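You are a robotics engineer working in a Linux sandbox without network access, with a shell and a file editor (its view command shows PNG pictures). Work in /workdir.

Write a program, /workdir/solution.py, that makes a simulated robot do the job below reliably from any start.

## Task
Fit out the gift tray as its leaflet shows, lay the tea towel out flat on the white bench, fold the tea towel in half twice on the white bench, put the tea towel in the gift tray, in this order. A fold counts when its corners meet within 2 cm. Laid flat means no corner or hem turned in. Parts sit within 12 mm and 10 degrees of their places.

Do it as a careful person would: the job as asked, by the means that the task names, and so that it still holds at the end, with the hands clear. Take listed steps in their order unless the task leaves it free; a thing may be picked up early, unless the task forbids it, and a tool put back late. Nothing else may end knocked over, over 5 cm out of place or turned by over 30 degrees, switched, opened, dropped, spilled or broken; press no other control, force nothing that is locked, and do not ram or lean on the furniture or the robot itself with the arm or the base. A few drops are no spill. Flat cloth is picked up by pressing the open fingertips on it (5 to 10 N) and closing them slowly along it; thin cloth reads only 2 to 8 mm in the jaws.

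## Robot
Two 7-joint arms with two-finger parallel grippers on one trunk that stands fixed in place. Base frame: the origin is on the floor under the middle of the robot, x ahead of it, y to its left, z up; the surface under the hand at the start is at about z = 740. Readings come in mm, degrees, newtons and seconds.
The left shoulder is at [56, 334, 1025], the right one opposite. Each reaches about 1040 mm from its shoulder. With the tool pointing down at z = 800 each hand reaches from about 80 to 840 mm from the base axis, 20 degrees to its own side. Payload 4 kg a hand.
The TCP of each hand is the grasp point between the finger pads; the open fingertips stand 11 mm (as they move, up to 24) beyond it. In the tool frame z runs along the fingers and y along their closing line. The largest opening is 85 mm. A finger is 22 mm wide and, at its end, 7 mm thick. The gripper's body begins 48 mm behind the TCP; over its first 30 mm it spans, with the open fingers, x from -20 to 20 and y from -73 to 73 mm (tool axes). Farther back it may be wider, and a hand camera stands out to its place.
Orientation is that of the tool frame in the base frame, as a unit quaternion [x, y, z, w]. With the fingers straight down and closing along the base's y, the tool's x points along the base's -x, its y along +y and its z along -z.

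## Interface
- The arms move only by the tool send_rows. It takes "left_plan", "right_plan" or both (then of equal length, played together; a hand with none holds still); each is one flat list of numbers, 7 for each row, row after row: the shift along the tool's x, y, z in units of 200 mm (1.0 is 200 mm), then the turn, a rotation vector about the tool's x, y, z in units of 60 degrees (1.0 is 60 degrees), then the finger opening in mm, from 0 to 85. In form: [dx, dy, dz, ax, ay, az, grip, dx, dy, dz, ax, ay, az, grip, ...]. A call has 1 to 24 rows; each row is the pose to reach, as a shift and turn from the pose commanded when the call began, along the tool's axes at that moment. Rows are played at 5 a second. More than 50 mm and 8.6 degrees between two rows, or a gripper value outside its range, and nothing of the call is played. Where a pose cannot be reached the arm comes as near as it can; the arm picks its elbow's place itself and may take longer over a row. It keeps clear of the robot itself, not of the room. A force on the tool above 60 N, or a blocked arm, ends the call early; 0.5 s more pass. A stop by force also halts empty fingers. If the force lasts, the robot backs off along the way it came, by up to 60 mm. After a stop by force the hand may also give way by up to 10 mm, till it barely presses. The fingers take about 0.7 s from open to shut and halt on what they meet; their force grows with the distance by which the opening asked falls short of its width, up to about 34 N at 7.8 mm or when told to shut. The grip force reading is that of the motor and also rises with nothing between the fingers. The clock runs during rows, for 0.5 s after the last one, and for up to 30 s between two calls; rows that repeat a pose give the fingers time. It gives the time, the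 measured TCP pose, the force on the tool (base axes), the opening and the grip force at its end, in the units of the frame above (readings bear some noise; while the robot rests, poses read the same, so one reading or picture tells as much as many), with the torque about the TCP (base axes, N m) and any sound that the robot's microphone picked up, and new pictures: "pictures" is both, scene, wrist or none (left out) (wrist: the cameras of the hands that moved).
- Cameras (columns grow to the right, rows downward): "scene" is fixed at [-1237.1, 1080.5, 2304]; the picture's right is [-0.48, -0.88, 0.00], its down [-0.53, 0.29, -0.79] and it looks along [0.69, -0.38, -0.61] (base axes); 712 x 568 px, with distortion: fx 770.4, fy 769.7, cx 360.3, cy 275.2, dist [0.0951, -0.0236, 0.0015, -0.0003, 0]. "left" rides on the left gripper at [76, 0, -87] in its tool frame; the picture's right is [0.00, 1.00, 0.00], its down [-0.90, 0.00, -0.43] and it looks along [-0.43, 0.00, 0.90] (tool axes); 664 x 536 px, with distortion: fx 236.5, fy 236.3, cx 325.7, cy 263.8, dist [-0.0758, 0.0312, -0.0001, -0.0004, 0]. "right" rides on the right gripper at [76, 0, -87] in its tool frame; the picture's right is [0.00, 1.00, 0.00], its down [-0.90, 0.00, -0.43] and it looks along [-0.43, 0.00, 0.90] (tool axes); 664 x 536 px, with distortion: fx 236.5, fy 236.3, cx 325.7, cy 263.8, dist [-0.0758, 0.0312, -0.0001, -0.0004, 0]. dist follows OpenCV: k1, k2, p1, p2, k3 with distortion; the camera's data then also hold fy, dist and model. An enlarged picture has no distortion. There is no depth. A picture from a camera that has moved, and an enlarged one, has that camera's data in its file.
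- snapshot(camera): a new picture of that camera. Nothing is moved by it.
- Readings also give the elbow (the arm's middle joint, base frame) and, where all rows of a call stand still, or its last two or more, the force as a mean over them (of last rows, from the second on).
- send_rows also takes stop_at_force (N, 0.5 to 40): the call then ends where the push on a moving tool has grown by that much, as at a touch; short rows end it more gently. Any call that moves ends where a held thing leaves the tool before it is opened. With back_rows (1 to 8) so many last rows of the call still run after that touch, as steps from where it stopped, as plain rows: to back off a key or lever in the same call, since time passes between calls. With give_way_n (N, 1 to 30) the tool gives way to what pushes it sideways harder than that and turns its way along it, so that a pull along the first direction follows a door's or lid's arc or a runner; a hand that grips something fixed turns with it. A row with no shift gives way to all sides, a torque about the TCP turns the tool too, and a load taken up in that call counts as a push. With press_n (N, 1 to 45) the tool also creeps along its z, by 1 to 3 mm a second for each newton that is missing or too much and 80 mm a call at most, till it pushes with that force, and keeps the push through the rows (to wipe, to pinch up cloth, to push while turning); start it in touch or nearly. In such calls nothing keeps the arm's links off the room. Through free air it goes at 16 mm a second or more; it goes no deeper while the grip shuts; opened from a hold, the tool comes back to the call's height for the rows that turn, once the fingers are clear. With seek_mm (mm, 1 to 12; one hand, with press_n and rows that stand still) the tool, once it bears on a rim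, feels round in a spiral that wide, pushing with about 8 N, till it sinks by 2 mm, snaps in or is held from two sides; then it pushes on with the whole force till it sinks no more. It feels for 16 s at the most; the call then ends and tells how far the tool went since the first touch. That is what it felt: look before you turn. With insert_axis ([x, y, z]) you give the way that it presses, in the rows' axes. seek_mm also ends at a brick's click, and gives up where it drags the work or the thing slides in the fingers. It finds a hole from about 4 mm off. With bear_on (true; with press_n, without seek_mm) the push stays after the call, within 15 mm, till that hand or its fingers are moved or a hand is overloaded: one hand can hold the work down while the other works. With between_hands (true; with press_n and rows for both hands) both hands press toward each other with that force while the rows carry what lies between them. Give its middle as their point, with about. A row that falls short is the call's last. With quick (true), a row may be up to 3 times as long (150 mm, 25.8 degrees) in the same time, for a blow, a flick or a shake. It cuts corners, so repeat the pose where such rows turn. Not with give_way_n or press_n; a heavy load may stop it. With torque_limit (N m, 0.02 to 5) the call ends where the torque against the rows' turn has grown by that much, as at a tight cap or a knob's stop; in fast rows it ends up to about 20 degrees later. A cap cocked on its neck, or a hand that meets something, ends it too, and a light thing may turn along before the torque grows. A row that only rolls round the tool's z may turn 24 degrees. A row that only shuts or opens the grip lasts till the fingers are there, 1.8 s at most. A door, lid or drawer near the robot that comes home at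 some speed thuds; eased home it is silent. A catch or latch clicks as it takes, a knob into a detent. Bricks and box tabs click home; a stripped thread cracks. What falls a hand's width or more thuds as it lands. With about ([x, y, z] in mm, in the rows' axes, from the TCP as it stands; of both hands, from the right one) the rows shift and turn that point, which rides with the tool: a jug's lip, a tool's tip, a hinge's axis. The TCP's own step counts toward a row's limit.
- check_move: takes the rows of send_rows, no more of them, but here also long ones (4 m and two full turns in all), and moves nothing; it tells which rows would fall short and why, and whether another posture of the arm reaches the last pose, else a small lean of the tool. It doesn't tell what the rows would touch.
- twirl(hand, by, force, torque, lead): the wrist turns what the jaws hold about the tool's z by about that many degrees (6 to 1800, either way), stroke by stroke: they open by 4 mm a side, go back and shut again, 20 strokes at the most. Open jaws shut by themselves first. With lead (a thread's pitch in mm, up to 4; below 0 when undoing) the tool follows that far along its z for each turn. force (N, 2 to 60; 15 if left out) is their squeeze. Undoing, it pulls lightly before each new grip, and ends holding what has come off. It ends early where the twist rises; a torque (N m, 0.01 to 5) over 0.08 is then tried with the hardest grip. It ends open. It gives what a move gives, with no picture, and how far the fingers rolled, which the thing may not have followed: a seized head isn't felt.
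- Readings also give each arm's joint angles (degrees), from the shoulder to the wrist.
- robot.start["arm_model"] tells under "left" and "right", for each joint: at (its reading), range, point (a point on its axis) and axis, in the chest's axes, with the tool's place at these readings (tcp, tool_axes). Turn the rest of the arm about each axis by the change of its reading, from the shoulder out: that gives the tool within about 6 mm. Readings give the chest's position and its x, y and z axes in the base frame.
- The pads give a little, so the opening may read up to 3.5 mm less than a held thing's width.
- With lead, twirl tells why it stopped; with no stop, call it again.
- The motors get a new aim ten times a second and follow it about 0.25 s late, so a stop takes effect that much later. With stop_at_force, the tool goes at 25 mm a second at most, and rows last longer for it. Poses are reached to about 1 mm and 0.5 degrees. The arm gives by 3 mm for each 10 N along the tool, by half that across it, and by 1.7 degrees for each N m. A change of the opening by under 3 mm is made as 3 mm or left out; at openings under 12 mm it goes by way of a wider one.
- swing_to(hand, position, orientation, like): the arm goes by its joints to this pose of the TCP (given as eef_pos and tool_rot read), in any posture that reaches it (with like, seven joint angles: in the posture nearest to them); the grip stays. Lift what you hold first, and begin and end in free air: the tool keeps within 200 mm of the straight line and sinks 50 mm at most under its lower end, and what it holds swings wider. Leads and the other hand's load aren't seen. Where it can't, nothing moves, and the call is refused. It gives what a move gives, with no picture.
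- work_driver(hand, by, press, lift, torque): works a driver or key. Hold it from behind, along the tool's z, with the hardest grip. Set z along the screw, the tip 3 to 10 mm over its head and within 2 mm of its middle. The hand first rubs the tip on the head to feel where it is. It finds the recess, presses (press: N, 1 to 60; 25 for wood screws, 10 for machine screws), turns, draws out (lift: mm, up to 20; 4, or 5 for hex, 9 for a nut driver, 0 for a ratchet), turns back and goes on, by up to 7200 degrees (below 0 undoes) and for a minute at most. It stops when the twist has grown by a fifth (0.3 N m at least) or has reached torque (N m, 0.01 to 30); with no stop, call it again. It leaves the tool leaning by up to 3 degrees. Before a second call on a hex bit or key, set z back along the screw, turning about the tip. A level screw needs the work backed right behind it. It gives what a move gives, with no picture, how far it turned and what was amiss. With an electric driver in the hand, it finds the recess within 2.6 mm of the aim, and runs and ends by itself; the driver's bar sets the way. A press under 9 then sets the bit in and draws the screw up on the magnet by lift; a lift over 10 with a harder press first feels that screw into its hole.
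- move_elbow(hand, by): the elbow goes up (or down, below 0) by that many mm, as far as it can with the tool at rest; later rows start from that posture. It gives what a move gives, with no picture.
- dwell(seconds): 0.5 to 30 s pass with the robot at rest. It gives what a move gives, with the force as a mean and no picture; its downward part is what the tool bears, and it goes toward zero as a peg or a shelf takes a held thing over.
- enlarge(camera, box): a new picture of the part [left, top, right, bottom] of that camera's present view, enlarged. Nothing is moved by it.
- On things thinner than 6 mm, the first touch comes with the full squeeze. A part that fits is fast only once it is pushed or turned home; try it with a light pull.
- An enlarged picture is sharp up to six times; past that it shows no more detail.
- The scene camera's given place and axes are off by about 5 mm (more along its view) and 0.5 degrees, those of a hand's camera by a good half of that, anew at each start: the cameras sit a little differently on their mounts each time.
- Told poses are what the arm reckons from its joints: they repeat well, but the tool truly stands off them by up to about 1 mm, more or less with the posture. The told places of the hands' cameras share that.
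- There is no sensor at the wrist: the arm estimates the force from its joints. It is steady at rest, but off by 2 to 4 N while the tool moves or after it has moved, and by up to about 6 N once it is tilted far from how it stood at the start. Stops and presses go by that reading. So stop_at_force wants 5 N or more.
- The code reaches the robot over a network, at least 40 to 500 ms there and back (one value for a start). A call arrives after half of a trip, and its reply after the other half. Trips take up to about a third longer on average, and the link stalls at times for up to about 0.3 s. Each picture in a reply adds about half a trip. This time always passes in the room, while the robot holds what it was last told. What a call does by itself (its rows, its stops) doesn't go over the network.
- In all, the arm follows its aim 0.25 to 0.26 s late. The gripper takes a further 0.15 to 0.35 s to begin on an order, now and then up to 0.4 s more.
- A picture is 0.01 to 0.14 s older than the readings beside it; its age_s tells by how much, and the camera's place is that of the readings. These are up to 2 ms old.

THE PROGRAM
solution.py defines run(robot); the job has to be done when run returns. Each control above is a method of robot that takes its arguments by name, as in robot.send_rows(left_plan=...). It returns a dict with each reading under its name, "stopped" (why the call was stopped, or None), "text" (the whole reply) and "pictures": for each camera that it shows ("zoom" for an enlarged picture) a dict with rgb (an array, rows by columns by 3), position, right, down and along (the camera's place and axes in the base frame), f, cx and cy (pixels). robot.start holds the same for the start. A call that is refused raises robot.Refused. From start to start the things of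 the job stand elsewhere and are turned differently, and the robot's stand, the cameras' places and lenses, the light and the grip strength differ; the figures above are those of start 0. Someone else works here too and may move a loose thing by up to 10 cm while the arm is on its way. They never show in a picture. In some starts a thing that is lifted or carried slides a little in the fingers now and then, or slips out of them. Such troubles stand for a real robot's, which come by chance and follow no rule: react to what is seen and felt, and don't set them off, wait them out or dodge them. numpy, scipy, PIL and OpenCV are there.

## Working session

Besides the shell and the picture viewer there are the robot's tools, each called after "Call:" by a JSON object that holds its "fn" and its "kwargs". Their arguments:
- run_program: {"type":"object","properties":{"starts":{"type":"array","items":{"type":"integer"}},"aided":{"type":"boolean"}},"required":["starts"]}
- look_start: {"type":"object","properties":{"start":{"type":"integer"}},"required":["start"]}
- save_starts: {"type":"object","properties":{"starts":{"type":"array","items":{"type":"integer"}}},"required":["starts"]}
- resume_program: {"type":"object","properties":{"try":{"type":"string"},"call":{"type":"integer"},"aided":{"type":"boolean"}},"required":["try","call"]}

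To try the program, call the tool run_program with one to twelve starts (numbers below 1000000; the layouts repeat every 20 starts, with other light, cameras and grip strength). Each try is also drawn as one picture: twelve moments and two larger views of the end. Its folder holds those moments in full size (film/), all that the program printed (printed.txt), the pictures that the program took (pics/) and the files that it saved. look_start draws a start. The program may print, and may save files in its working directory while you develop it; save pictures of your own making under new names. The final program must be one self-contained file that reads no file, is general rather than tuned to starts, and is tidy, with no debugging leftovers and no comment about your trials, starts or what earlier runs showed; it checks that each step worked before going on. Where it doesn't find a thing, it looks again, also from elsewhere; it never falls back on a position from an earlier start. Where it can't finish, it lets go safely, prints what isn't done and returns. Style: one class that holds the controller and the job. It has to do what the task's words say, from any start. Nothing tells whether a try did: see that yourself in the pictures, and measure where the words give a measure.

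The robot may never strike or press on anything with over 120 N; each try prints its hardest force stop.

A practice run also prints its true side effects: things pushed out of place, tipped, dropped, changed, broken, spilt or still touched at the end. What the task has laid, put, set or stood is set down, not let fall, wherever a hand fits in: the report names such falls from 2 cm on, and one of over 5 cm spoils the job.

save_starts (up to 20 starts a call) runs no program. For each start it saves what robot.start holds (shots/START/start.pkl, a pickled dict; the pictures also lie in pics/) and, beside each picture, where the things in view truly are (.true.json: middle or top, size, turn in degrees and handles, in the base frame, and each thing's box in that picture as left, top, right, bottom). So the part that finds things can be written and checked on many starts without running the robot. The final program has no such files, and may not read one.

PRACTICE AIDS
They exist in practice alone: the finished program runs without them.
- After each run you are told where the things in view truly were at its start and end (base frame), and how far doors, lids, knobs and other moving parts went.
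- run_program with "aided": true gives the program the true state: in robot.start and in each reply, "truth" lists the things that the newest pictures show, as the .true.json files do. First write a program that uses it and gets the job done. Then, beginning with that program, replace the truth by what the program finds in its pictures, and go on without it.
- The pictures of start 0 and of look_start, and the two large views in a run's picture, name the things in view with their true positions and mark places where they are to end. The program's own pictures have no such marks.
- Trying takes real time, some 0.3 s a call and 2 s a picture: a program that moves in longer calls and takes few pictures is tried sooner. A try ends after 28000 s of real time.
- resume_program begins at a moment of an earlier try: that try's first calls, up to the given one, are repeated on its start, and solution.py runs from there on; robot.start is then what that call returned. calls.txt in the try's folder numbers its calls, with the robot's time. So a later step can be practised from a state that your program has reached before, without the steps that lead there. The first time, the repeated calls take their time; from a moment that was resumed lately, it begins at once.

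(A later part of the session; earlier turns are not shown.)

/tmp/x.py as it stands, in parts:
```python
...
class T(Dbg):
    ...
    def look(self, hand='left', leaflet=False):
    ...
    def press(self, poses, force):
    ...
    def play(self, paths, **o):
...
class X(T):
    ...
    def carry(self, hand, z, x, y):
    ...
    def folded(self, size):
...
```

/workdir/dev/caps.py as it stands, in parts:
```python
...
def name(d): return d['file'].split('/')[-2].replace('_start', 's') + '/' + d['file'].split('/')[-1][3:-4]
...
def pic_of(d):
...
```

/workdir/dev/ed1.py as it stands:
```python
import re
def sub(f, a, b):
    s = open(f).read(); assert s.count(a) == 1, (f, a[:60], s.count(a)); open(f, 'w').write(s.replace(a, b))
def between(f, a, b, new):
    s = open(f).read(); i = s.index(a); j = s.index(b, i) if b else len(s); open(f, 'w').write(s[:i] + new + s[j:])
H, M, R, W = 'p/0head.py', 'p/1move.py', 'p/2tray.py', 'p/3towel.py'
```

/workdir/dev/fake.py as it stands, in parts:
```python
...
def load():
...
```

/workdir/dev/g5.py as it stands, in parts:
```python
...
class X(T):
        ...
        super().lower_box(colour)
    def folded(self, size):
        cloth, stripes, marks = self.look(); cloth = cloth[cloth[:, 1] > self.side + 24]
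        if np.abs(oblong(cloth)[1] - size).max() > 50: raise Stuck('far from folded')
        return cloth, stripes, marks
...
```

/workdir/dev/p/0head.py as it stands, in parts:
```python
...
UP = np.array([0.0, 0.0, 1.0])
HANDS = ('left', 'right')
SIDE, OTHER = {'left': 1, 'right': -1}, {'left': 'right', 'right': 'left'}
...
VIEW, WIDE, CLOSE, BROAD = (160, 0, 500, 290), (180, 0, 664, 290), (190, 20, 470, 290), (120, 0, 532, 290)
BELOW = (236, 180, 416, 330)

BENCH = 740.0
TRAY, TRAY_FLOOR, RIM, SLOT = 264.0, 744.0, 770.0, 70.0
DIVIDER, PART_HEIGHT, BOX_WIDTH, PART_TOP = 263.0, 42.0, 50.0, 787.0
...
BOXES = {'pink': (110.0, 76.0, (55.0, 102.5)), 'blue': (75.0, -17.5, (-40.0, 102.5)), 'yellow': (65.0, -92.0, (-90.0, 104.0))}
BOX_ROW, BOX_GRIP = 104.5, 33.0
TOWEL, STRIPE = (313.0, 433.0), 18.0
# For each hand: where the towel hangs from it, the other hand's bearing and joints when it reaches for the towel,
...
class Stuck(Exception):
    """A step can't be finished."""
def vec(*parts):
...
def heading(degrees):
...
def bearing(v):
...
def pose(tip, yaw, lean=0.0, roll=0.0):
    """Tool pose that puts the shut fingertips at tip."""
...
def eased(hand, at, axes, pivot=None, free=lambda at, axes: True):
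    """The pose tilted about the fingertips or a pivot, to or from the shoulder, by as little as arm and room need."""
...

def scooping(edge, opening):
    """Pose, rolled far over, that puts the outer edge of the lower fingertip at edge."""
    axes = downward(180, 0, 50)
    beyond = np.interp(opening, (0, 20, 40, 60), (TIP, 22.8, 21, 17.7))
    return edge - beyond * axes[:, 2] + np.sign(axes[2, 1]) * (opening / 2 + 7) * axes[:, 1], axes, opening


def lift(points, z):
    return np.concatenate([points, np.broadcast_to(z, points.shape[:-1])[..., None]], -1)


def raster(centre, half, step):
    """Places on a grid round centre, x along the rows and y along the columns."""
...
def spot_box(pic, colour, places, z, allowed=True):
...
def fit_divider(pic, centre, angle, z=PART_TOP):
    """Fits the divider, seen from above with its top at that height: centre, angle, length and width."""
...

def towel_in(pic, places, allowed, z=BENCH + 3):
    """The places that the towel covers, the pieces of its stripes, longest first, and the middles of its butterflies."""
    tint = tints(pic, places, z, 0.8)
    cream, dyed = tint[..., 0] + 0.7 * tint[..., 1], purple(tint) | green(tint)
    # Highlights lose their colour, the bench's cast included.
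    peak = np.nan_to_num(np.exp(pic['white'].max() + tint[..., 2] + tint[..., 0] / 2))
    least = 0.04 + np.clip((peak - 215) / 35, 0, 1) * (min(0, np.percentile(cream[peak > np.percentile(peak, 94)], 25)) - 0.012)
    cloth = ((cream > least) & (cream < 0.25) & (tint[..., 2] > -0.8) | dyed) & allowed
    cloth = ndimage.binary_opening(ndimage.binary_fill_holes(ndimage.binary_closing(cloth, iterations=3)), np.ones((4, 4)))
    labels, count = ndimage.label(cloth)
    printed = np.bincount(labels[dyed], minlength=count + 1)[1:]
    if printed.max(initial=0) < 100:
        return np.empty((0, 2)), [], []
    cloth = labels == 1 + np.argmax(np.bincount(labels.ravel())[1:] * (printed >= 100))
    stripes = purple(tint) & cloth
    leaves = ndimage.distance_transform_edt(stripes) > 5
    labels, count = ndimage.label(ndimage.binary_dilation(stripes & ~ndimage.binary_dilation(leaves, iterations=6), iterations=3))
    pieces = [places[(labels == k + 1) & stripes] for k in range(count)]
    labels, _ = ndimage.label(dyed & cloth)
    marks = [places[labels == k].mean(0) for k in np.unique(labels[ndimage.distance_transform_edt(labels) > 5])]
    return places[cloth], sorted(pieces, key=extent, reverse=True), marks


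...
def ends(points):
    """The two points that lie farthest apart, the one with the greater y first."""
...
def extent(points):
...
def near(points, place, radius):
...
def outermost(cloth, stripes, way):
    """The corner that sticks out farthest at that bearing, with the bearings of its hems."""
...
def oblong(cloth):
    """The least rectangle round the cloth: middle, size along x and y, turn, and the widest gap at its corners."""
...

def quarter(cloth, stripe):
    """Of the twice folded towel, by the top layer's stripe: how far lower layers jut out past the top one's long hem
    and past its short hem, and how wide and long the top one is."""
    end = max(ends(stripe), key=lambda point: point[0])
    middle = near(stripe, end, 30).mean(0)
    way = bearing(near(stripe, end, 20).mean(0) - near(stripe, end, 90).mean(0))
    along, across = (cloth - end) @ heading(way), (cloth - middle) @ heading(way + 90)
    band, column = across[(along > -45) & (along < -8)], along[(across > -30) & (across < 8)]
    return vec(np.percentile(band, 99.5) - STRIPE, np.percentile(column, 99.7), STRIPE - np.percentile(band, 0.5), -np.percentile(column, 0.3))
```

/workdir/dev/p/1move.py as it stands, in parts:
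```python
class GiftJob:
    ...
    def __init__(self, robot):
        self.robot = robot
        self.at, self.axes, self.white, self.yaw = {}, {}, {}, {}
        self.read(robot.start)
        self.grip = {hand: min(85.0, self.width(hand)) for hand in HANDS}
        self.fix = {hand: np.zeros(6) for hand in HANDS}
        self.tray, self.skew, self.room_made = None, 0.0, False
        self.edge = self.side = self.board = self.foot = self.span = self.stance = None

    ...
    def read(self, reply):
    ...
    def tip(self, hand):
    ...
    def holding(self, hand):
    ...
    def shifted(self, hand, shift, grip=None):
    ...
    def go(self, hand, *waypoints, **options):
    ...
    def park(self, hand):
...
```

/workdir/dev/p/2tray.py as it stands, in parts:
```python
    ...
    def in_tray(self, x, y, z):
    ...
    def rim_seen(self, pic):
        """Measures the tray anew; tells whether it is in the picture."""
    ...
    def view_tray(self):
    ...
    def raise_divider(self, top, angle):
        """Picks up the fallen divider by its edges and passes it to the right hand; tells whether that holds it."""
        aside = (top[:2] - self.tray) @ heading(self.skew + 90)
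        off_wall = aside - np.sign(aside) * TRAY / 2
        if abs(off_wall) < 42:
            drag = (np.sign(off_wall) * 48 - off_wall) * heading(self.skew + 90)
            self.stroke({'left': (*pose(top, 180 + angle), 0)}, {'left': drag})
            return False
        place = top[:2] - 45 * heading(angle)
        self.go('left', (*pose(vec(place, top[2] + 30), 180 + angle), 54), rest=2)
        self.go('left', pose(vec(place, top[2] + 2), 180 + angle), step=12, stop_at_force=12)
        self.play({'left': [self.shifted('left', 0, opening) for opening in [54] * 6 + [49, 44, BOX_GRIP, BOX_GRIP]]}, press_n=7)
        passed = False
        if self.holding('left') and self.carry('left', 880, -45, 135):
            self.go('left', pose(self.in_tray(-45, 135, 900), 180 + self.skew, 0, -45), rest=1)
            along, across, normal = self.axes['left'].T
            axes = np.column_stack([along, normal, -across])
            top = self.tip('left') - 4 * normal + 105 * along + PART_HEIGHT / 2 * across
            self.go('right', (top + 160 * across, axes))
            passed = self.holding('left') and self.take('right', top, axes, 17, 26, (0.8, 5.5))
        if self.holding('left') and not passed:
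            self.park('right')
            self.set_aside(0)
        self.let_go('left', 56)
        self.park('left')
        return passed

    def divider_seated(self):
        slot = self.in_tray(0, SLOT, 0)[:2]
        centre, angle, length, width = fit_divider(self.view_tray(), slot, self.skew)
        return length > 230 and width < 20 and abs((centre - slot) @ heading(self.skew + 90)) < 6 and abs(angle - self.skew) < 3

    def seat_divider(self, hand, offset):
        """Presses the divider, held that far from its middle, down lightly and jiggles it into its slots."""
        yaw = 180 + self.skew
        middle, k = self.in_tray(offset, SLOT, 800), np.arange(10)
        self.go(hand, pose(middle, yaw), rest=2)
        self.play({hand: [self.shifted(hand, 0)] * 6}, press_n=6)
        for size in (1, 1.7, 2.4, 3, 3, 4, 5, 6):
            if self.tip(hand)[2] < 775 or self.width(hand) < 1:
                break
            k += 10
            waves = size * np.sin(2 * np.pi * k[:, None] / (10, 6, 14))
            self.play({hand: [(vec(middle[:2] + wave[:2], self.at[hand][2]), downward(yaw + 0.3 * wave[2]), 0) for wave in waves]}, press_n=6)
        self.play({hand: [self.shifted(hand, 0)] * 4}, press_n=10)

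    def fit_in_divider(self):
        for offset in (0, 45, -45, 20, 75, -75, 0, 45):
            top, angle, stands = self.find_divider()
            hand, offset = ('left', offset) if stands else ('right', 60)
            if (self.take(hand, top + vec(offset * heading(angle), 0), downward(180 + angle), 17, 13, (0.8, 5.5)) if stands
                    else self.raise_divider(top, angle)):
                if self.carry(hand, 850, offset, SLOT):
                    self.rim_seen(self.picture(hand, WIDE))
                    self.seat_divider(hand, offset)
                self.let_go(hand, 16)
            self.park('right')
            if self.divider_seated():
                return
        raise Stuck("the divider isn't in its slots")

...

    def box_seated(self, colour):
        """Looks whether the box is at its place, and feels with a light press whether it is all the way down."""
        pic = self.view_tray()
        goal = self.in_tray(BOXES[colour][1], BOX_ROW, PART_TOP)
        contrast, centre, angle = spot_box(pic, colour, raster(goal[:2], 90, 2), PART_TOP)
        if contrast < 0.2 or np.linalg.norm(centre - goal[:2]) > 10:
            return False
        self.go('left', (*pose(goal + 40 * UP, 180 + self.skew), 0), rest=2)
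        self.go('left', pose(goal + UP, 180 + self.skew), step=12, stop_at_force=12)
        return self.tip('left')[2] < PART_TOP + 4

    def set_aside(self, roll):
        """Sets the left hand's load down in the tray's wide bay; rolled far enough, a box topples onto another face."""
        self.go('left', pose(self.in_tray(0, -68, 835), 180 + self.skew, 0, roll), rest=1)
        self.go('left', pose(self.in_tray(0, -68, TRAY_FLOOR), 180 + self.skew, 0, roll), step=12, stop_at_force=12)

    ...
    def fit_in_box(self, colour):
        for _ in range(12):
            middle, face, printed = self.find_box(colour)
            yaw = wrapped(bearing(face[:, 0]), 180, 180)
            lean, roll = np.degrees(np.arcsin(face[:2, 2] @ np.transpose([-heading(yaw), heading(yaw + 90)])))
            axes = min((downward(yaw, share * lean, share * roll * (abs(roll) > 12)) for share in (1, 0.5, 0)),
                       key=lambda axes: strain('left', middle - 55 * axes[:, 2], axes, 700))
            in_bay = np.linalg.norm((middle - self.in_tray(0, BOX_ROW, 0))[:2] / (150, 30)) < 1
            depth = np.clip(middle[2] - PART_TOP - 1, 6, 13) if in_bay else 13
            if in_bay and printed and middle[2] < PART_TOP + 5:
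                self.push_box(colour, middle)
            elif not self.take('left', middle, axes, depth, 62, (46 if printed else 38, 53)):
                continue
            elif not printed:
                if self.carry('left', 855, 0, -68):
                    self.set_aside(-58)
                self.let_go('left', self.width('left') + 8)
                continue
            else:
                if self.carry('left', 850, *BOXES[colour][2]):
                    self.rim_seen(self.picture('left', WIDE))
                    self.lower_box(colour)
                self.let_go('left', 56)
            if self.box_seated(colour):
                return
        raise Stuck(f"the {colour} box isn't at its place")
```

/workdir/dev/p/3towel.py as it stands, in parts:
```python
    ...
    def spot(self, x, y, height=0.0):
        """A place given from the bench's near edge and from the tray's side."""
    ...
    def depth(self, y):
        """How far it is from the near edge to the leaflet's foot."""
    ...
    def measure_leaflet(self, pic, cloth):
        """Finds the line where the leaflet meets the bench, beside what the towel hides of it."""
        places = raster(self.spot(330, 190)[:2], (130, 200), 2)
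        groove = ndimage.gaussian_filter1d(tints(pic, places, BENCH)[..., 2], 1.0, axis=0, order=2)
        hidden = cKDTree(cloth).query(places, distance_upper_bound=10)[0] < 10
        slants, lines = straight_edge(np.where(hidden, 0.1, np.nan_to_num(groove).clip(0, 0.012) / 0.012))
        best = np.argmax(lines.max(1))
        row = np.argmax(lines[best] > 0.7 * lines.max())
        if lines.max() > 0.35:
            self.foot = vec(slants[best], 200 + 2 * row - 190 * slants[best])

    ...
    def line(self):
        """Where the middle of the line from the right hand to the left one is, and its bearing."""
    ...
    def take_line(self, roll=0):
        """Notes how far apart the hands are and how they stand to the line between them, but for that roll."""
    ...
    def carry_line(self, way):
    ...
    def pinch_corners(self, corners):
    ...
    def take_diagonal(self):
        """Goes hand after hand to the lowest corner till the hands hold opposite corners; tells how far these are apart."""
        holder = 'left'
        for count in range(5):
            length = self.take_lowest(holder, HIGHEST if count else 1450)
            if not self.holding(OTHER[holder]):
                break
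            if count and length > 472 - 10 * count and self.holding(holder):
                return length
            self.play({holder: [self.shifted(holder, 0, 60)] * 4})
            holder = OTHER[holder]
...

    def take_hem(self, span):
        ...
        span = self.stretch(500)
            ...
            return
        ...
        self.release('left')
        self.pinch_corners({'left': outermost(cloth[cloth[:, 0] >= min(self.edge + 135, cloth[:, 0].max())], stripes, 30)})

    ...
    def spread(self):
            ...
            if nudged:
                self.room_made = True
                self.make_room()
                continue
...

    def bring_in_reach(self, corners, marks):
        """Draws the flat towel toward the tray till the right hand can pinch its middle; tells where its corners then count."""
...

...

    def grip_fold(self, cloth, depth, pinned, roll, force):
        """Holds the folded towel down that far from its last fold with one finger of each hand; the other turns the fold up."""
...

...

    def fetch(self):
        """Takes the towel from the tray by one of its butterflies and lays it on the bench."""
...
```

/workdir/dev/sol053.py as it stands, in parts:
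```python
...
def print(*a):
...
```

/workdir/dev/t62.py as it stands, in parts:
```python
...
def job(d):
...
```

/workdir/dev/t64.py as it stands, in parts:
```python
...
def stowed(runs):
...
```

```bash
cd /workdir/dev; cp -r p p_x6; cat > /tmp/e.py <<'E'
from ed1 import *
# vision
sub(H, '''def towel_in(pic, places, allowed, z=BENCH + 3):
    """The places that the towel covers, the pieces of its stripes, longest first, and the middles of its butterflies."""''',
'''def towel_in(pic, places, allowed, z=BENCH + 3, warmest=0.25):
    """The places that the towel covers, the pieces of its stripes, longest first, and the middles of its butterflies."""''')
sub(H, '(cream < 0.25)', '(cream < warmest)')
between(H, 'def scooping(', 'def lift(', '')
sub(H, "BELOW = (236, 180, 416, 330)\n", "")
between(H, 'def quarter(', None, '''def quarter(cloth, stripes):
    """Of the twice folded towel: the top layer's corner, the bearing of its long hem, and the way from it to the corner
    of the layers below, along that hem and across it."""
    long = [stripe for stripe in stripes if extent(stripe) > 185]
    if not long:
        raise Stuck("the folded tea towel's top layer doesn't lie flat")
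    stripe = min(long, key=lambda stripe: stripe[:, 1].mean())
    end = max(ends(stripe), key=lambda point: point[0])
    way = bearing(near(stripe, end, 20).mean(0) - near(stripe, end, 90).mean(0))
    middle = near(stripe, end, 30).mean(0)
    corner = middle + (end - middle) @ heading(way) * heading(way) + STRIPE * heading(way + 90)
    along, across = (cloth - corner) @ heading(way), (cloth - corner) @ heading(way + 90)
    jut = np.percentile(across[(along > -45) & (along < -8)], 99.5)
    below = along[(across > 3) & (along > -60)] if jut > 8 else along[(across > -48) & (across < -10)]
    return corner, way, vec(np.percentile(below, 99), jut)
''')
sub(M, "        self.tray, self.skew, self.room_made = None, 0.0, False\n", "        self.tray, self.skew, self.room_made, self.groove = None, 0.0, False, 0.4\n")
# tray
sub(R, "        place = top[:2] - 45 * heading(angle)\n", "        place = top[:2] - 80 * heading(angle)\n")
sub(R, '''        passed = False
        if self.holding('left') and self.carry('left', 880, -45, 135):
            self.go('left', pose(self.in_tray(-45, 135, 900), 180 + self.skew, 0, -45), rest=1)''', '''        passed, inset = False, np.clip(top[2] + 2 - self.tip('left')[2], 4, 18)
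        if self.holding('left') and self.carry('left', 880, -60, 135):
            self.go('left', pose(self.in_tray(-60, 135, 900), 180 + self.skew, 0, -45), rest=1)''')
sub(R, "self.tip('left') - 4 * normal", "self.tip('left') - inset * normal")
between(R, "    def divider_seated(self):", "    def seat_divider(", '''    def is_down(self, x, y):
        """Feels with a light press whether the part at that place of the tray is all the way down."""
        self.go('left', (*pose(self.in_tray(x, y, PART_TOP + 40), 180 + self.skew), 0), rest=2)
        self.go('left', pose(self.in_tray(x, y, PART_TOP + 1), 180 + self.skew), step=12, stop_at_force=12)
        down = self.tip('left')[2] < PART_TOP + 4
        self.go('left', self.shifted('left', 40 * UP))
        return down

    def divider_shows(self, pic):
        slot = self.in_tray(0, SLOT, 0)[:2]
        centre, angle, length, width = fit_divider(pic, slot, self.skew)
        return length > 230 and width < 20 and abs((centre - slot) @ heading(self.skew + 90)) < 6 and abs(angle - self.skew) < 3

''')
sub(R, "for offset in (0, 45, -45, 20, 75, -75, 0, 45):", "for offset in (0, 0, 0, 20, -20, 0, 45, -45, 0, 0):")
sub(R, "else ('right', 60)", "else ('right', 25)")
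sub(R, "            if self.divider_seated():\n", "            if self.divider_shows(self.view_tray()) and self.is_down(-100, SLOT) and self.is_down(100, SLOT):\n")
between(R, "    def box_seated(self, colour):", "    def set_aside(", '''    def box_shows(self, pic, colour):
        goal = self.in_tray(BOXES[colour][1], BOX_ROW, 0)[:2]
        contrast, centre, _ = spot_box(pic, colour, raster(goal, 90, 2), PART_TOP)
        return contrast > 0.2 and np.linalg.norm(centre - goal) < 10

''')
sub(R, "            if self.box_seated(colour):\n", "            if self.box_shows(self.view_tray(), colour) and self.is_down(BOXES[colour][1], BOX_ROW):\n")
# towel
sub(W, '''        if lines.max() > 0.35:
            self.foot = vec(slants[best], 200 + 2 * row - 190 * slants[best])''', '''        if lines.max() > 0.88 * self.groove:
            self.foot, self.groove = vec(slants[best], 200 + 2 * row - 190 * slants[best]), max(self.groove, lines.max())''')
sub(W, "                self.room_made = True\n", "                self.room_made, self.groove = True, 0.4\n")
sub(W, '''        self.pinch_corners({'left': outermost(cloth[cloth[:, 0] >= min(self.edge + 135, cloth[:, 0].max())], stripes, 30)})''',
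'''        cloth = cloth[cloth[:, 1] < self.side + self.board]
        self.pinch_corners({'left': outermost(cloth[cloth[:, 0] >= min(self.edge + 135, cloth[:, 0].max())], stripes, 30)})''')
sub(W, "if count and length > 472 - 10 * count and self.holding(holder):", "if length > 470 - 8 * count and self.holding(holder):")
between(W, "    def folded(self, size):", "    def bring_in_reach(", '''    def look_folded(self):
        cloth, stripes, _ = self.look()
        return cloth[cloth[:, 1] > self.side + 24], stripes

    def look_in_tray(self):
        """Looks for the towel in the tray's wide bay, which it mustn't stick out of."""
        self.park('right')
        pic, local = self.view_tray(), raster((0, -32), (130, 98), 1.5)
        cloth, stripes, _ = towel_in(pic, self.tray + local @ (heading(self.skew), heading(self.skew + 90)), True, TRAY_FLOOR + 6, 0.145)
        if not len(cloth) or not self.divider_shows(pic):
            raise Stuck("the tea towel doesn't lie in the gift tray")
        return cloth, stripes

''')
between(W, "    def grip_fold(self", "    def fetch(", '''    def even_up(self, look, surface):
        """Draws the top layer of the folded towel till its corner meets the others; gives the places that the towel covers."""
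        for last in (False, False, False, True):
            cloth, stripes = look()
            corner, way, lack = quarter(cloth, stripes)
            excess = oblong(cloth)[1] - FOLDED
            if excess.max() > 30 or excess.min() < -14:
                break
            miss = np.hypot(max(abs(lack[0]), excess[0]), lack[1])
            if miss < 9 or (last or lack[1] < 8) and miss < self.leeway:
                return cloth
            if last or lack[1] < 8:
                break
            self.tug(corner - 20 * heading(way) - STRIPE * heading(way + 90), (lack - (0, 2)) @ (heading(way), heading(way + 90)), surface)
        raise Stuck("the folded tea towel's corners don't meet")

    def tug(self, place, shift, surface):
        """Draws the top layer along with a light touch of the shut fingers."""
        at, axes = eased('left', *pose(vec(place, surface + 6), 180), free=self.off_leaflet)
        self.go('left', (at + 60 * UP, axes, 0), (at + 15 * UP, axes), rest=1)
        self.go('left', (at, axes), (at + vec(shift, 0), axes), (at + vec(shift, 12), axes), step=6)
        self.go('left', self.shifted('left', 70 * UP))

    def grip_fold(self, cloth, depth=26):
        """Holds the folded towel down beside its last fold with one finger of each hand, while the other turns the fold up."""
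        middle, _, turn, _ = oblong(cloth)
        along, out, opening, poses = heading(turn), heading(turn + 90), depth + 12, {}
        for hand in HANDS:
            place = middle + SIDE[hand] * 86 * along
            fold = np.percentile((cloth[np.abs((cloth - place) @ along) < 14] - place) @ out, 0.5)
            poses[hand] = (*pose(vec(place + (fold + depth - opening / 2) * out, BENCH + 9), 180 + turn, 0, 7), opening)
        self.press(poses, 8)
        shares = vec(np.linspace(0, 1, 8)[1:], 1, 1)
        self.play({hand: [self.shifted(hand, -self.axes[hand][:, 1] * min(share * opening, opening - 8) / 2, opening * (1 - share))
                          for share in shares] for hand in HANDS}, press_n=8)
        self.take_line(7)

    def lift_fold(self):
        self.carry_line([(*self.line(), 25, 7), (*(self.line() + (0, 45, 0)), 85, 10)])

    def leave_fold(self):
        """Lets the fold sink away from the finger that stays over the layers."""
        across = vec(heading(self.line()[2] + 90), 0)
        rows = ((0, 0, 0), (4, 0, 14), (8, 0, 22), (11, 0, 28), (11, 0, 28), (11, 10, 28), (11, 35, 28), (11, 65, 28), (11, 95, 28))
        self.play({hand: [self.shifted(hand, z * UP - y * across, opening) for y, z, opening in rows] for hand in HANDS})

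    def stow(self, depth=26):
        """Draws the folded towel over the boxes into the tray's wide bay."""
        end = depth - 114
        self.carry_line([(*self.line(), 230, 15)] + [
            (*(self.in_tray(0, y, 0) - self.spot(0, 0))[:2], self.skew, height, roll)
            for y, height, roll in ((215, 230, 15), (185, 158, 15), (95, 160, 15), (20, 118, 10), (end + 43, 55, 3), (end, 15, 0))])
        self.leave_fold()

''')
sub(H, "TOWEL, STRIPE = (313.0, 433.0), 18.0", "TOWEL, DOUBLED, FOLDED, STRIPE = (313.0, 433.0), (313.0, 216.0), (215.0, 160.0), 18.0")
sub(M, "        self.edge = self.side", "        self.leeway = 15.0\n        self.edge = self.side")
E
PYTHONPATH=. python3 /tmp/e.py
cat > t65.py <<'E'
import sys,re; sys.path.insert(0,'/workdir/dev')
from t64 import *
def truth(d):
    c=np.array(d['truth']['tea towel']['own_corners']); return [int(np.linalg.norm(c[i]-c[k])) for i,k in ((0,1),(3,2),(0,3),(1,2))],c
def meas(cloth,stripes):
    try: corner,way,lack=quarter(cloth,stripes)
    except Stuck: return 'no stripe'
    ex=oblong(cloth)[1]-FOLDED
    al,ac=(cloth-corner)@heading(way),(cloth-corner)@heading(way+90)
    return 'lack %s excess %s miss %d topw %d'%(lack.round(),ex.round(),np.hypot(max(abs(lack[0]),ex[0]),lack[1]),-np.percentile(ac[(al>-45)&(al<-8)],0.5))
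for d in stowed(sys.argv[1].split(',')):
    j=job(d); pic=pic_of(d); local=raster((0,-32),(130,98),1.5)
    cloth,stripes,_=towel_in(pic,j.tray+local@(heading(j.skew),heading(j.skew+90)),True,750,0.145)
    print(name(d),truth(d)[0],j.divider_shows(pic),meas(cloth,stripes),[int(extent(s)) for s in stripes])
for r in sys.argv[1].split(','):
  for f in sorted(glob.glob('/workdir/runs/%s_start*/log.txt'%r)):
    if 'FOLD2' not in open(f).read(): continue
    for g in sorted(glob.glob(f[:-7]+'cap*look*')):
        d=pickle.load(open(g,'rb')); t,c=truth(d)
        if max(t)>45 or d['truth']['tea towel']['lies_open']<0.22 or d['truth']['tea towel']['lies_open']>0.33: continue
        d=cap(g); j=job(d); pic=pic_of(d); places=raster(j.spot(210,300)[:2],(210,297),1.5)
        cloth,stripes,_=towel_in(pic,places,places[...,0]<j.edge+j.depth(places[...,1]-j.side)+4); cloth=cloth[cloth[:,1]>j.side+24]
        print(name(d),t,meas(cloth,stripes))
E
python3 t65.py 056,053,052
```

```text
052s60/072_viewtray [15, 19, 19, 18] False lack [ 7. 21.] excess [7. 0.] miss 22 topw 143 [218, 177, 27, 24, 21, 20, 12]
052s61/050_viewtray [136, 107, 28, 9] False lack [-19.  10.] excess [10.  3.] miss 21 topw 142 [230, 36, 28, 25, 25, 23, 19, 15, 13, 10]
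052s63/060_viewtray [31, 33, 22, 9] True lack [-10.  24.] excess [4. 5.] miss 25 topw 146 [224, 90, 45, 24, 23, 19, 18, 16, 12]
052s64/042_viewtray [22, 2, 29, 5] False lack [-3.  0.] excess [ 2. -6.] miss 2 topw 154 [217, 90, 45, 37, 26, 23, 16]
052s64/081_viewtray [2, 17, 27, 24] True lack [-3. 15.] excess [ 4. -4.] miss 15 topw 138 [219, 29, 23, 23, 22, 21, 10]
052s66/071_viewtray [198, 184, 20, 7] False lack [-3.  2.] excess [33. 19.] miss 32 topw 130 [250, 51, 35, 31, 31, 29, 28, 10, 9, 7, 4]
052s68/071_viewtray [33, 20, 11, 12] False lack [-14.  30.] excess [ 5. 15.] miss 33 topw 146 [224, 97, 43, 28, 27, 27, 24, 20, 12, 10]
052s69/065_viewtray [21, 3, 5, 25] False lack [-3.  5.] excess [13. -5.] miss 13 topw 149 [228, 97, 34, 29, 29, 22, 12]
052s71/053_viewtray [35, 17, 27, 34] False lack [ 1. 26.] excess [12. -8.] miss 28 topw 125 [227, 156, 42, 41, 22, 18, 16, 8]
052s71/072_viewtray [16, 51, 44, 25] True lack [-0. -2.] excess [ 1. -7.] miss 2 topw 156 [213, 30, 25, 22, 20, 20, 8, 2]
052s71/094_viewtray [190, 181, 4, 14] False lack [-3.  2.] excess [34. 18.] miss 34 topw 140 [246, 47, 42, 40, 40, 29, 22, 18, 8, 5]
052s72/064_viewtray [2, 40, 55, 19] True lack [ 20. -13.] excess [ 8. -5.] miss 23 topw 168 [197, 43, 34, 24, 23, 18, 10, 5]
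052s77/056_viewtray [8, 18, 27, 11] True lack [-1. -3.] excess [ 1. -2.] miss 2 topw 154 [218, 34, 29, 22, 22, 17, 10]
053s80/065_viewtray [10, 30, 18, 12] False lack [ 1. 28.] excess [4. 5.] miss 28 topw 140 [217, 79, 27, 22, 21, 18, 15, 10, 9]
053s83/112_viewtray [31, 43, 61, 65] True lack [-17.  53.] excess [27. 15.] miss 58 topw 123 [231, 225, 28, 27, 24, 12, 7, 0]
053s85/051_viewtray [39, 37, 16, 65] True lack [10. 34.] excess [16. 24.] miss 38 topw 148 [204, 200, 45, 29, 27, 20, 8, 6]
053s89/068_viewtray [28, 39, 12, 67] True lack [ 2. 59.] excess [8. 6.] miss 59 topw 107 [213, 112, 106, 25, 21, 20, 14, 10, 8, 0]
053s90/110_viewtray [165, 186, 28, 32] False lack [19. 28.] excess [17. 16.] miss 33 topw 138 [218, 58, 35, 29, 28, 27, 27, 21, 13, 8]
053s92/070_viewtray [193, 214, 28, 17] False lack [-3.  6.] excess [24. 14.] miss 24 topw 144 [240, 59, 30, 29, 22, 21, 19, 8, 8, 7]
053s96/048_viewtray [117, 134, 21, 25] True lack [ 2. 23.] excess [-2. 21.] miss 23 topw 141 [209, 73, 59, 45, 32, 29, 20, 17, 9]
053s97/055_viewtray [9, 25, 66, 34] True lack [-6. 66.] excess [ 2. 22.] miss 66 topw 111 [219, 217, 59, 40, 24, 22, 19, 12]
056s61/101_viewtray [179, 156, 19, 15] False lack [-5. 12.] excess [13. -1.] miss 17 topw 142 [224, 41, 30, 30, 18, 16, 12, 8, 4, 0]
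056s68/085_viewtray [57, 4, 2, 57] False lack [-6. -1.] excess [28.  7.] miss 28 topw 105 [248, 47, 34, 34, 18]
056s73/077_viewtray [151, 169, 11, 19] False lack [-11.   8.] excess [11.  6.] miss 13 topw 151 [227, 34, 28, 24, 22, 20, 20, 12, 12, 10]
056s61/095_look [8, 10, 3, 5] lack [-1.  6.] excess [1. 7.] miss 6 topw 161
056s61/098_look [7, 7, 7, 5] lack [-0.  4.] excess [2. 5.] miss 4 topw 161
056s61/117_look [9, 24, 13, 18] lack [-5. 17.] excess [3. 7.] miss 17 topw 152
056s65/039_look [12, 2, 17, 14] lack [-0.  3.] excess [8. 2.] miss 9 topw 160
056s65/042_look [10, 15, 21, 13] lack [ 2. 16.] excess [9. 2.] miss 17 topw 139
056s65/045_look [9, 19, 15, 14] lack [ 1. 17.] excess [6. 2.] miss 18 topw 147
056s65/048_look [11, 34, 23, 35] lack [-2. 32.] excess [ 3. 12.] miss 32 topw 138
056s68/079_look [16, 9, 2, 10] lack [-2. 13.] excess [-1.  5.] miss 13 topw 152
056s68/082_look [24, 7, 2, 24] lack [-5. 21.] excess [0. 4.] miss 21 topw 143
056s70/032_look [19, 9, 5, 15] lack [-2. 16.] excess [-0.  3.] miss 15 topw 150
056s70/035_look [24, 11, 3, 28] lack [-6. 19.] excess [3. 4.] miss 20 topw 145
056s70/061_look [26, 4, 26, 5] lack [-13.  18.] excess [7. 2.] miss 21 topw 142
056s71/030_look [8, 7, 6, 11] lack [-1.  3.] excess [4. 4.] miss 4 topw 160
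056s72/097_look [12, 29, 28, 28] lack [-3. 23.] excess [11.  5.] miss 25 topw 141
056s73/071_look [4, 28, 24, 10] lack [0. 6.] excess [4. 4.] miss 7 topw 160
056s73/074_look [14, 22, 9, 12] lack [ 4. 16.] excess [3. 9.] miss 16 topw 155
056s76/050_look [35, 13, 37, 14] lack [-15.  18.] excess [ 6. 17.] miss 23 topw 160
053s80/061_look [6, 10, 8, 3] lack [2. 7.] excess [-1.  3.] miss 7 topw 155
053s85/045_look [39, 29, 30, 35] lack [9. 5.] excess [11.  8.] miss 12 topw 164
053s89/045_look [3, 5, 9, 9] lack [2. 3.] excess [2. 1.] miss 3 topw 157
053s89/062_look [29, 6, 1, 27] lack [ 1. 10.] excess [1. 2.] miss 10 topw 153
053s89/064_look [28, 14, 10, 31] lack [16. 27.] excess [6. 3.] miss 31 topw 131
053s90/104_look [8, 30, 24, 11] lack [-0. 24.] excess [6. 6.] miss 24 topw 142
053s96/042_look [26, 31, 14, 40] lack [15. 19.] excess [ 6. 18.] miss 24 topw 159
053s96/044_look [13, 25, 15, 33] lack [-3. 29.] excess [ 4. 17.] miss 28 topw 150
053s97/049_look [4, 7, 40, 40] lack [-8. 35.] excess [10. 14.] miss 36 topw 141
053s97/051_look [28, 22, 27, 30] lack [-9. 48.] excess [ 6. 15.] miss 49 topw 127
052s61/049_look [9, 8, 6, 3] lack [-1.  4.] excess [4. 7.] miss 6 topw 162
052s64/041_look [8, 5, 9, 6] lack [-0.  5.] excess [2. 5.] miss 5 topw 161
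052s64/080_look [13, 12, 20, 27] lack [-0.  5.] excess [2. 5.] miss 5 topw 161
052s68/070_look [14, 25, 34, 15] lack [-0. -2.] excess [ 6. -2.] miss 6 topw 159
052s69/064_look [20, 13, 1, 11] lack [-1.  7.] excess [7. 8.] miss 9 topw 161
052s69/092_look [14, 13, 19, 14] lack [-1.  4.] excess [5. 5.] miss 6 topw 159
052s71/052_look [17, 13, 8, 13] lack [-10.  11.] excess [6. 8.] miss 14 topw 158
052s71/071_look [16, 21, 20, 21] lack [0. 5.] excess [1. 6.] miss 4 topw 160
052s72/063_look [5, 28, 41, 7] lack [16. -1.] excess [13.  5.] miss 15 topw 164
052s76/061_look [16, 12, 5, 16] lack [-1.  7.] excess [4. 4.] miss 8 topw 158
052s77/055_look [6, 10, 11, 4] lack [-0.  2.] excess [3. 4.] miss 3 topw 161
```

```bash
cd /workdir/dev; cat > /tmp/v.py <<'E'
import sys; sys.path.insert(0,'/workdir/dev')
from t64 import *
for d in stowed(['056','053','052']):
    j=job(d); pic=pic_of(d); slot=j.in_tray(0,70,0)[:2]
    old=j.tray.copy(); j.rim_seen(pic); slot=j.in_tray(0,70,0)[:2]
    c,a,l,w=fit_divider(pic,slot,j.skew)
    local=raster((0,-32),(130,98),1.5)
    cloth,stripes,_=towel_in(pic,j.tray+local@(heading(j.skew),heading(j.skew+90)),True,750,0.145)
    loc=(cloth-j.tray)@heading(j.skew+90)
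    t=d['truth']; print(name(d),j.tray-old,'off %.1f a %.1f len %d w %.1f'%((c-slot)@heading(j.skew+90),a-j.skew,l,w),'ymax %.0f'%np.percentile(loc,99.8),np.array(t['purple card divider']['centre'])-t['gift tray']['centre'],t['purple card divider']['tilt'],[int(extent(s)) for s in stripes[:3]])
E
python3 /tmp/v.py
```

```text
052s60/072_viewtray [ -1.7 -11.1] off 1.1 a 0.3 len 261 w 8.0 ymax 61 [ 3. 71. 10.] 0 [219, 27, 25]
052s61/050_viewtray [ 0.1 -0.2] off -37.5 a 0.6 len 201 w 5.2 ymax 60 [ 0. 71. 10.] 2 [229, 36, 28]
052s63/060_viewtray [-2.2 -6.5] off 1.5 a 0.6 len 261 w 8.2 ymax 61 [ 3. 71. 10.] 0 [224, 84, 28]
052s64/042_viewtray [-1.9 -8. ] off 0.9 a 0.2 len 261 w 6.8 ymax 61 [ 2. 71. 10.] 0 [217, 45, 37]
052s64/081_viewtray [-0.1  0.3] off 0.6 a 0.2 len 261 w 9.8 ymax 49 [ 2. 71. 10.] 0 [219, 29, 23]
052s66/071_viewtray [-1.6 -6.9] off -39.1 a 0.8 len 123 w 2.5 ymax 60 [ 2. 70. 10.] 0 [251, 51, 34]
052s68/071_viewtray [-1.8 -8.2] off 0.5 a 0.5 len 261 w 7.2 ymax 61 [ 3. 71. 10.] 0 [223, 47, 43]
052s69/065_viewtray [-2.  -9.5] off 1.4 a 0.4 len 261 w 6.0 ymax 61 [ 1. 70. 10.] 2 [229, 33, 29]
052s71/053_viewtray [ -1.4 -10.3] off 1.2 a 0.5 len 261 w 6.2 ymax 60 [ 2. 71. 10.] 0 [228, 42, 42]
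052s71/072_viewtray [-0.   0.2] off 0.4 a 0.3 len 261 w 9.8 ymax 61 [ 2. 71. 10.] 2 [213, 30, 25]
052s71/094_viewtray [-0.1 -0.1] off 0.7 a 0.1 len 128 w 10.5 ymax 60 [ 2. 71. 10.] 2 [246, 47, 43]
052s72/064_viewtray [-0.2 -0.9] off 0.4 a 0.2 len 261 w 9.0 ymax 60 [ 0. 71. 10.] 1 [197, 34, 28]
052s77/056_viewtray [-1.3 -3.6] off 0.3 a 0.4 len 261 w 8.2 ymax 60 [ 1. 71. 10.] 0 [217, 34, 29]
053s80/065_viewtray [0.1 0. ] off -33.3 a 2.0 len 76 w 5.0 ymax 57 [ 30. 155. -13.] 90 [217, 79, 27]
053s83/112_viewtray [-0.  -0.1] off -0.7 a 0.6 len 261 w 6.8 ymax 61 [ 0. 70. 10.] 0 [231, 225, 28]
053s85/051_viewtray [-0.1  0.5] off -0.7 a -0.1 len 261 w 7.8 ymax 59 [ 0. 70. 10.] 0 [204, 199, 45]
053s89/068_viewtray [ 0.2 -0.6] off -0.5 a -0.2 len 261 w 8.0 ymax 41 [ 1. 70. 10.] 0 [215, 109, 108]
053s90/110_viewtray [-0.5  0.7] off -0.9 a -0.2 len 131 w 6.8 ymax 60 [-1. 71. 10.] 0 [218, 58, 28]
053s92/070_viewtray [ 0.1 -0.3] off 2.0 a 0.1 len 175 w 11.2 ymax 60 [ 0. 70. 10.] 1 [240, 59, 30]
053s96/048_viewtray [ 0.2 -0.6] off 1.6 a 0.5 len 261 w 9.8 ymax 60 [ 0. 71. 10.] 1 [210, 72, 57]
053s97/055_viewtray [0.1 0.2] off -0.5 a 0.0 len 261 w 7.8 ymax 61 [-1. 71. 10.] 0 [219, 216, 60]
056s61/101_viewtray [-0.  -0.2] off 1.2 a -0.0 len 127 w 10.5 ymax 61 [-1. 70. 10.] 0 [224, 42, 30]
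056s68/085_viewtray [ 0.1 -0.3] off -20.1 a -1.1 len 239 w 15.5 ymax 61 [ 9. 42.  4.] 91 [248, 48, 34]
056s73/077_viewtray [0. 0.] off 1.4 a -0.3 len 149 w 12.2 ymax 60 [-1. 70. 10.] 179 [227, 34, 28]
```

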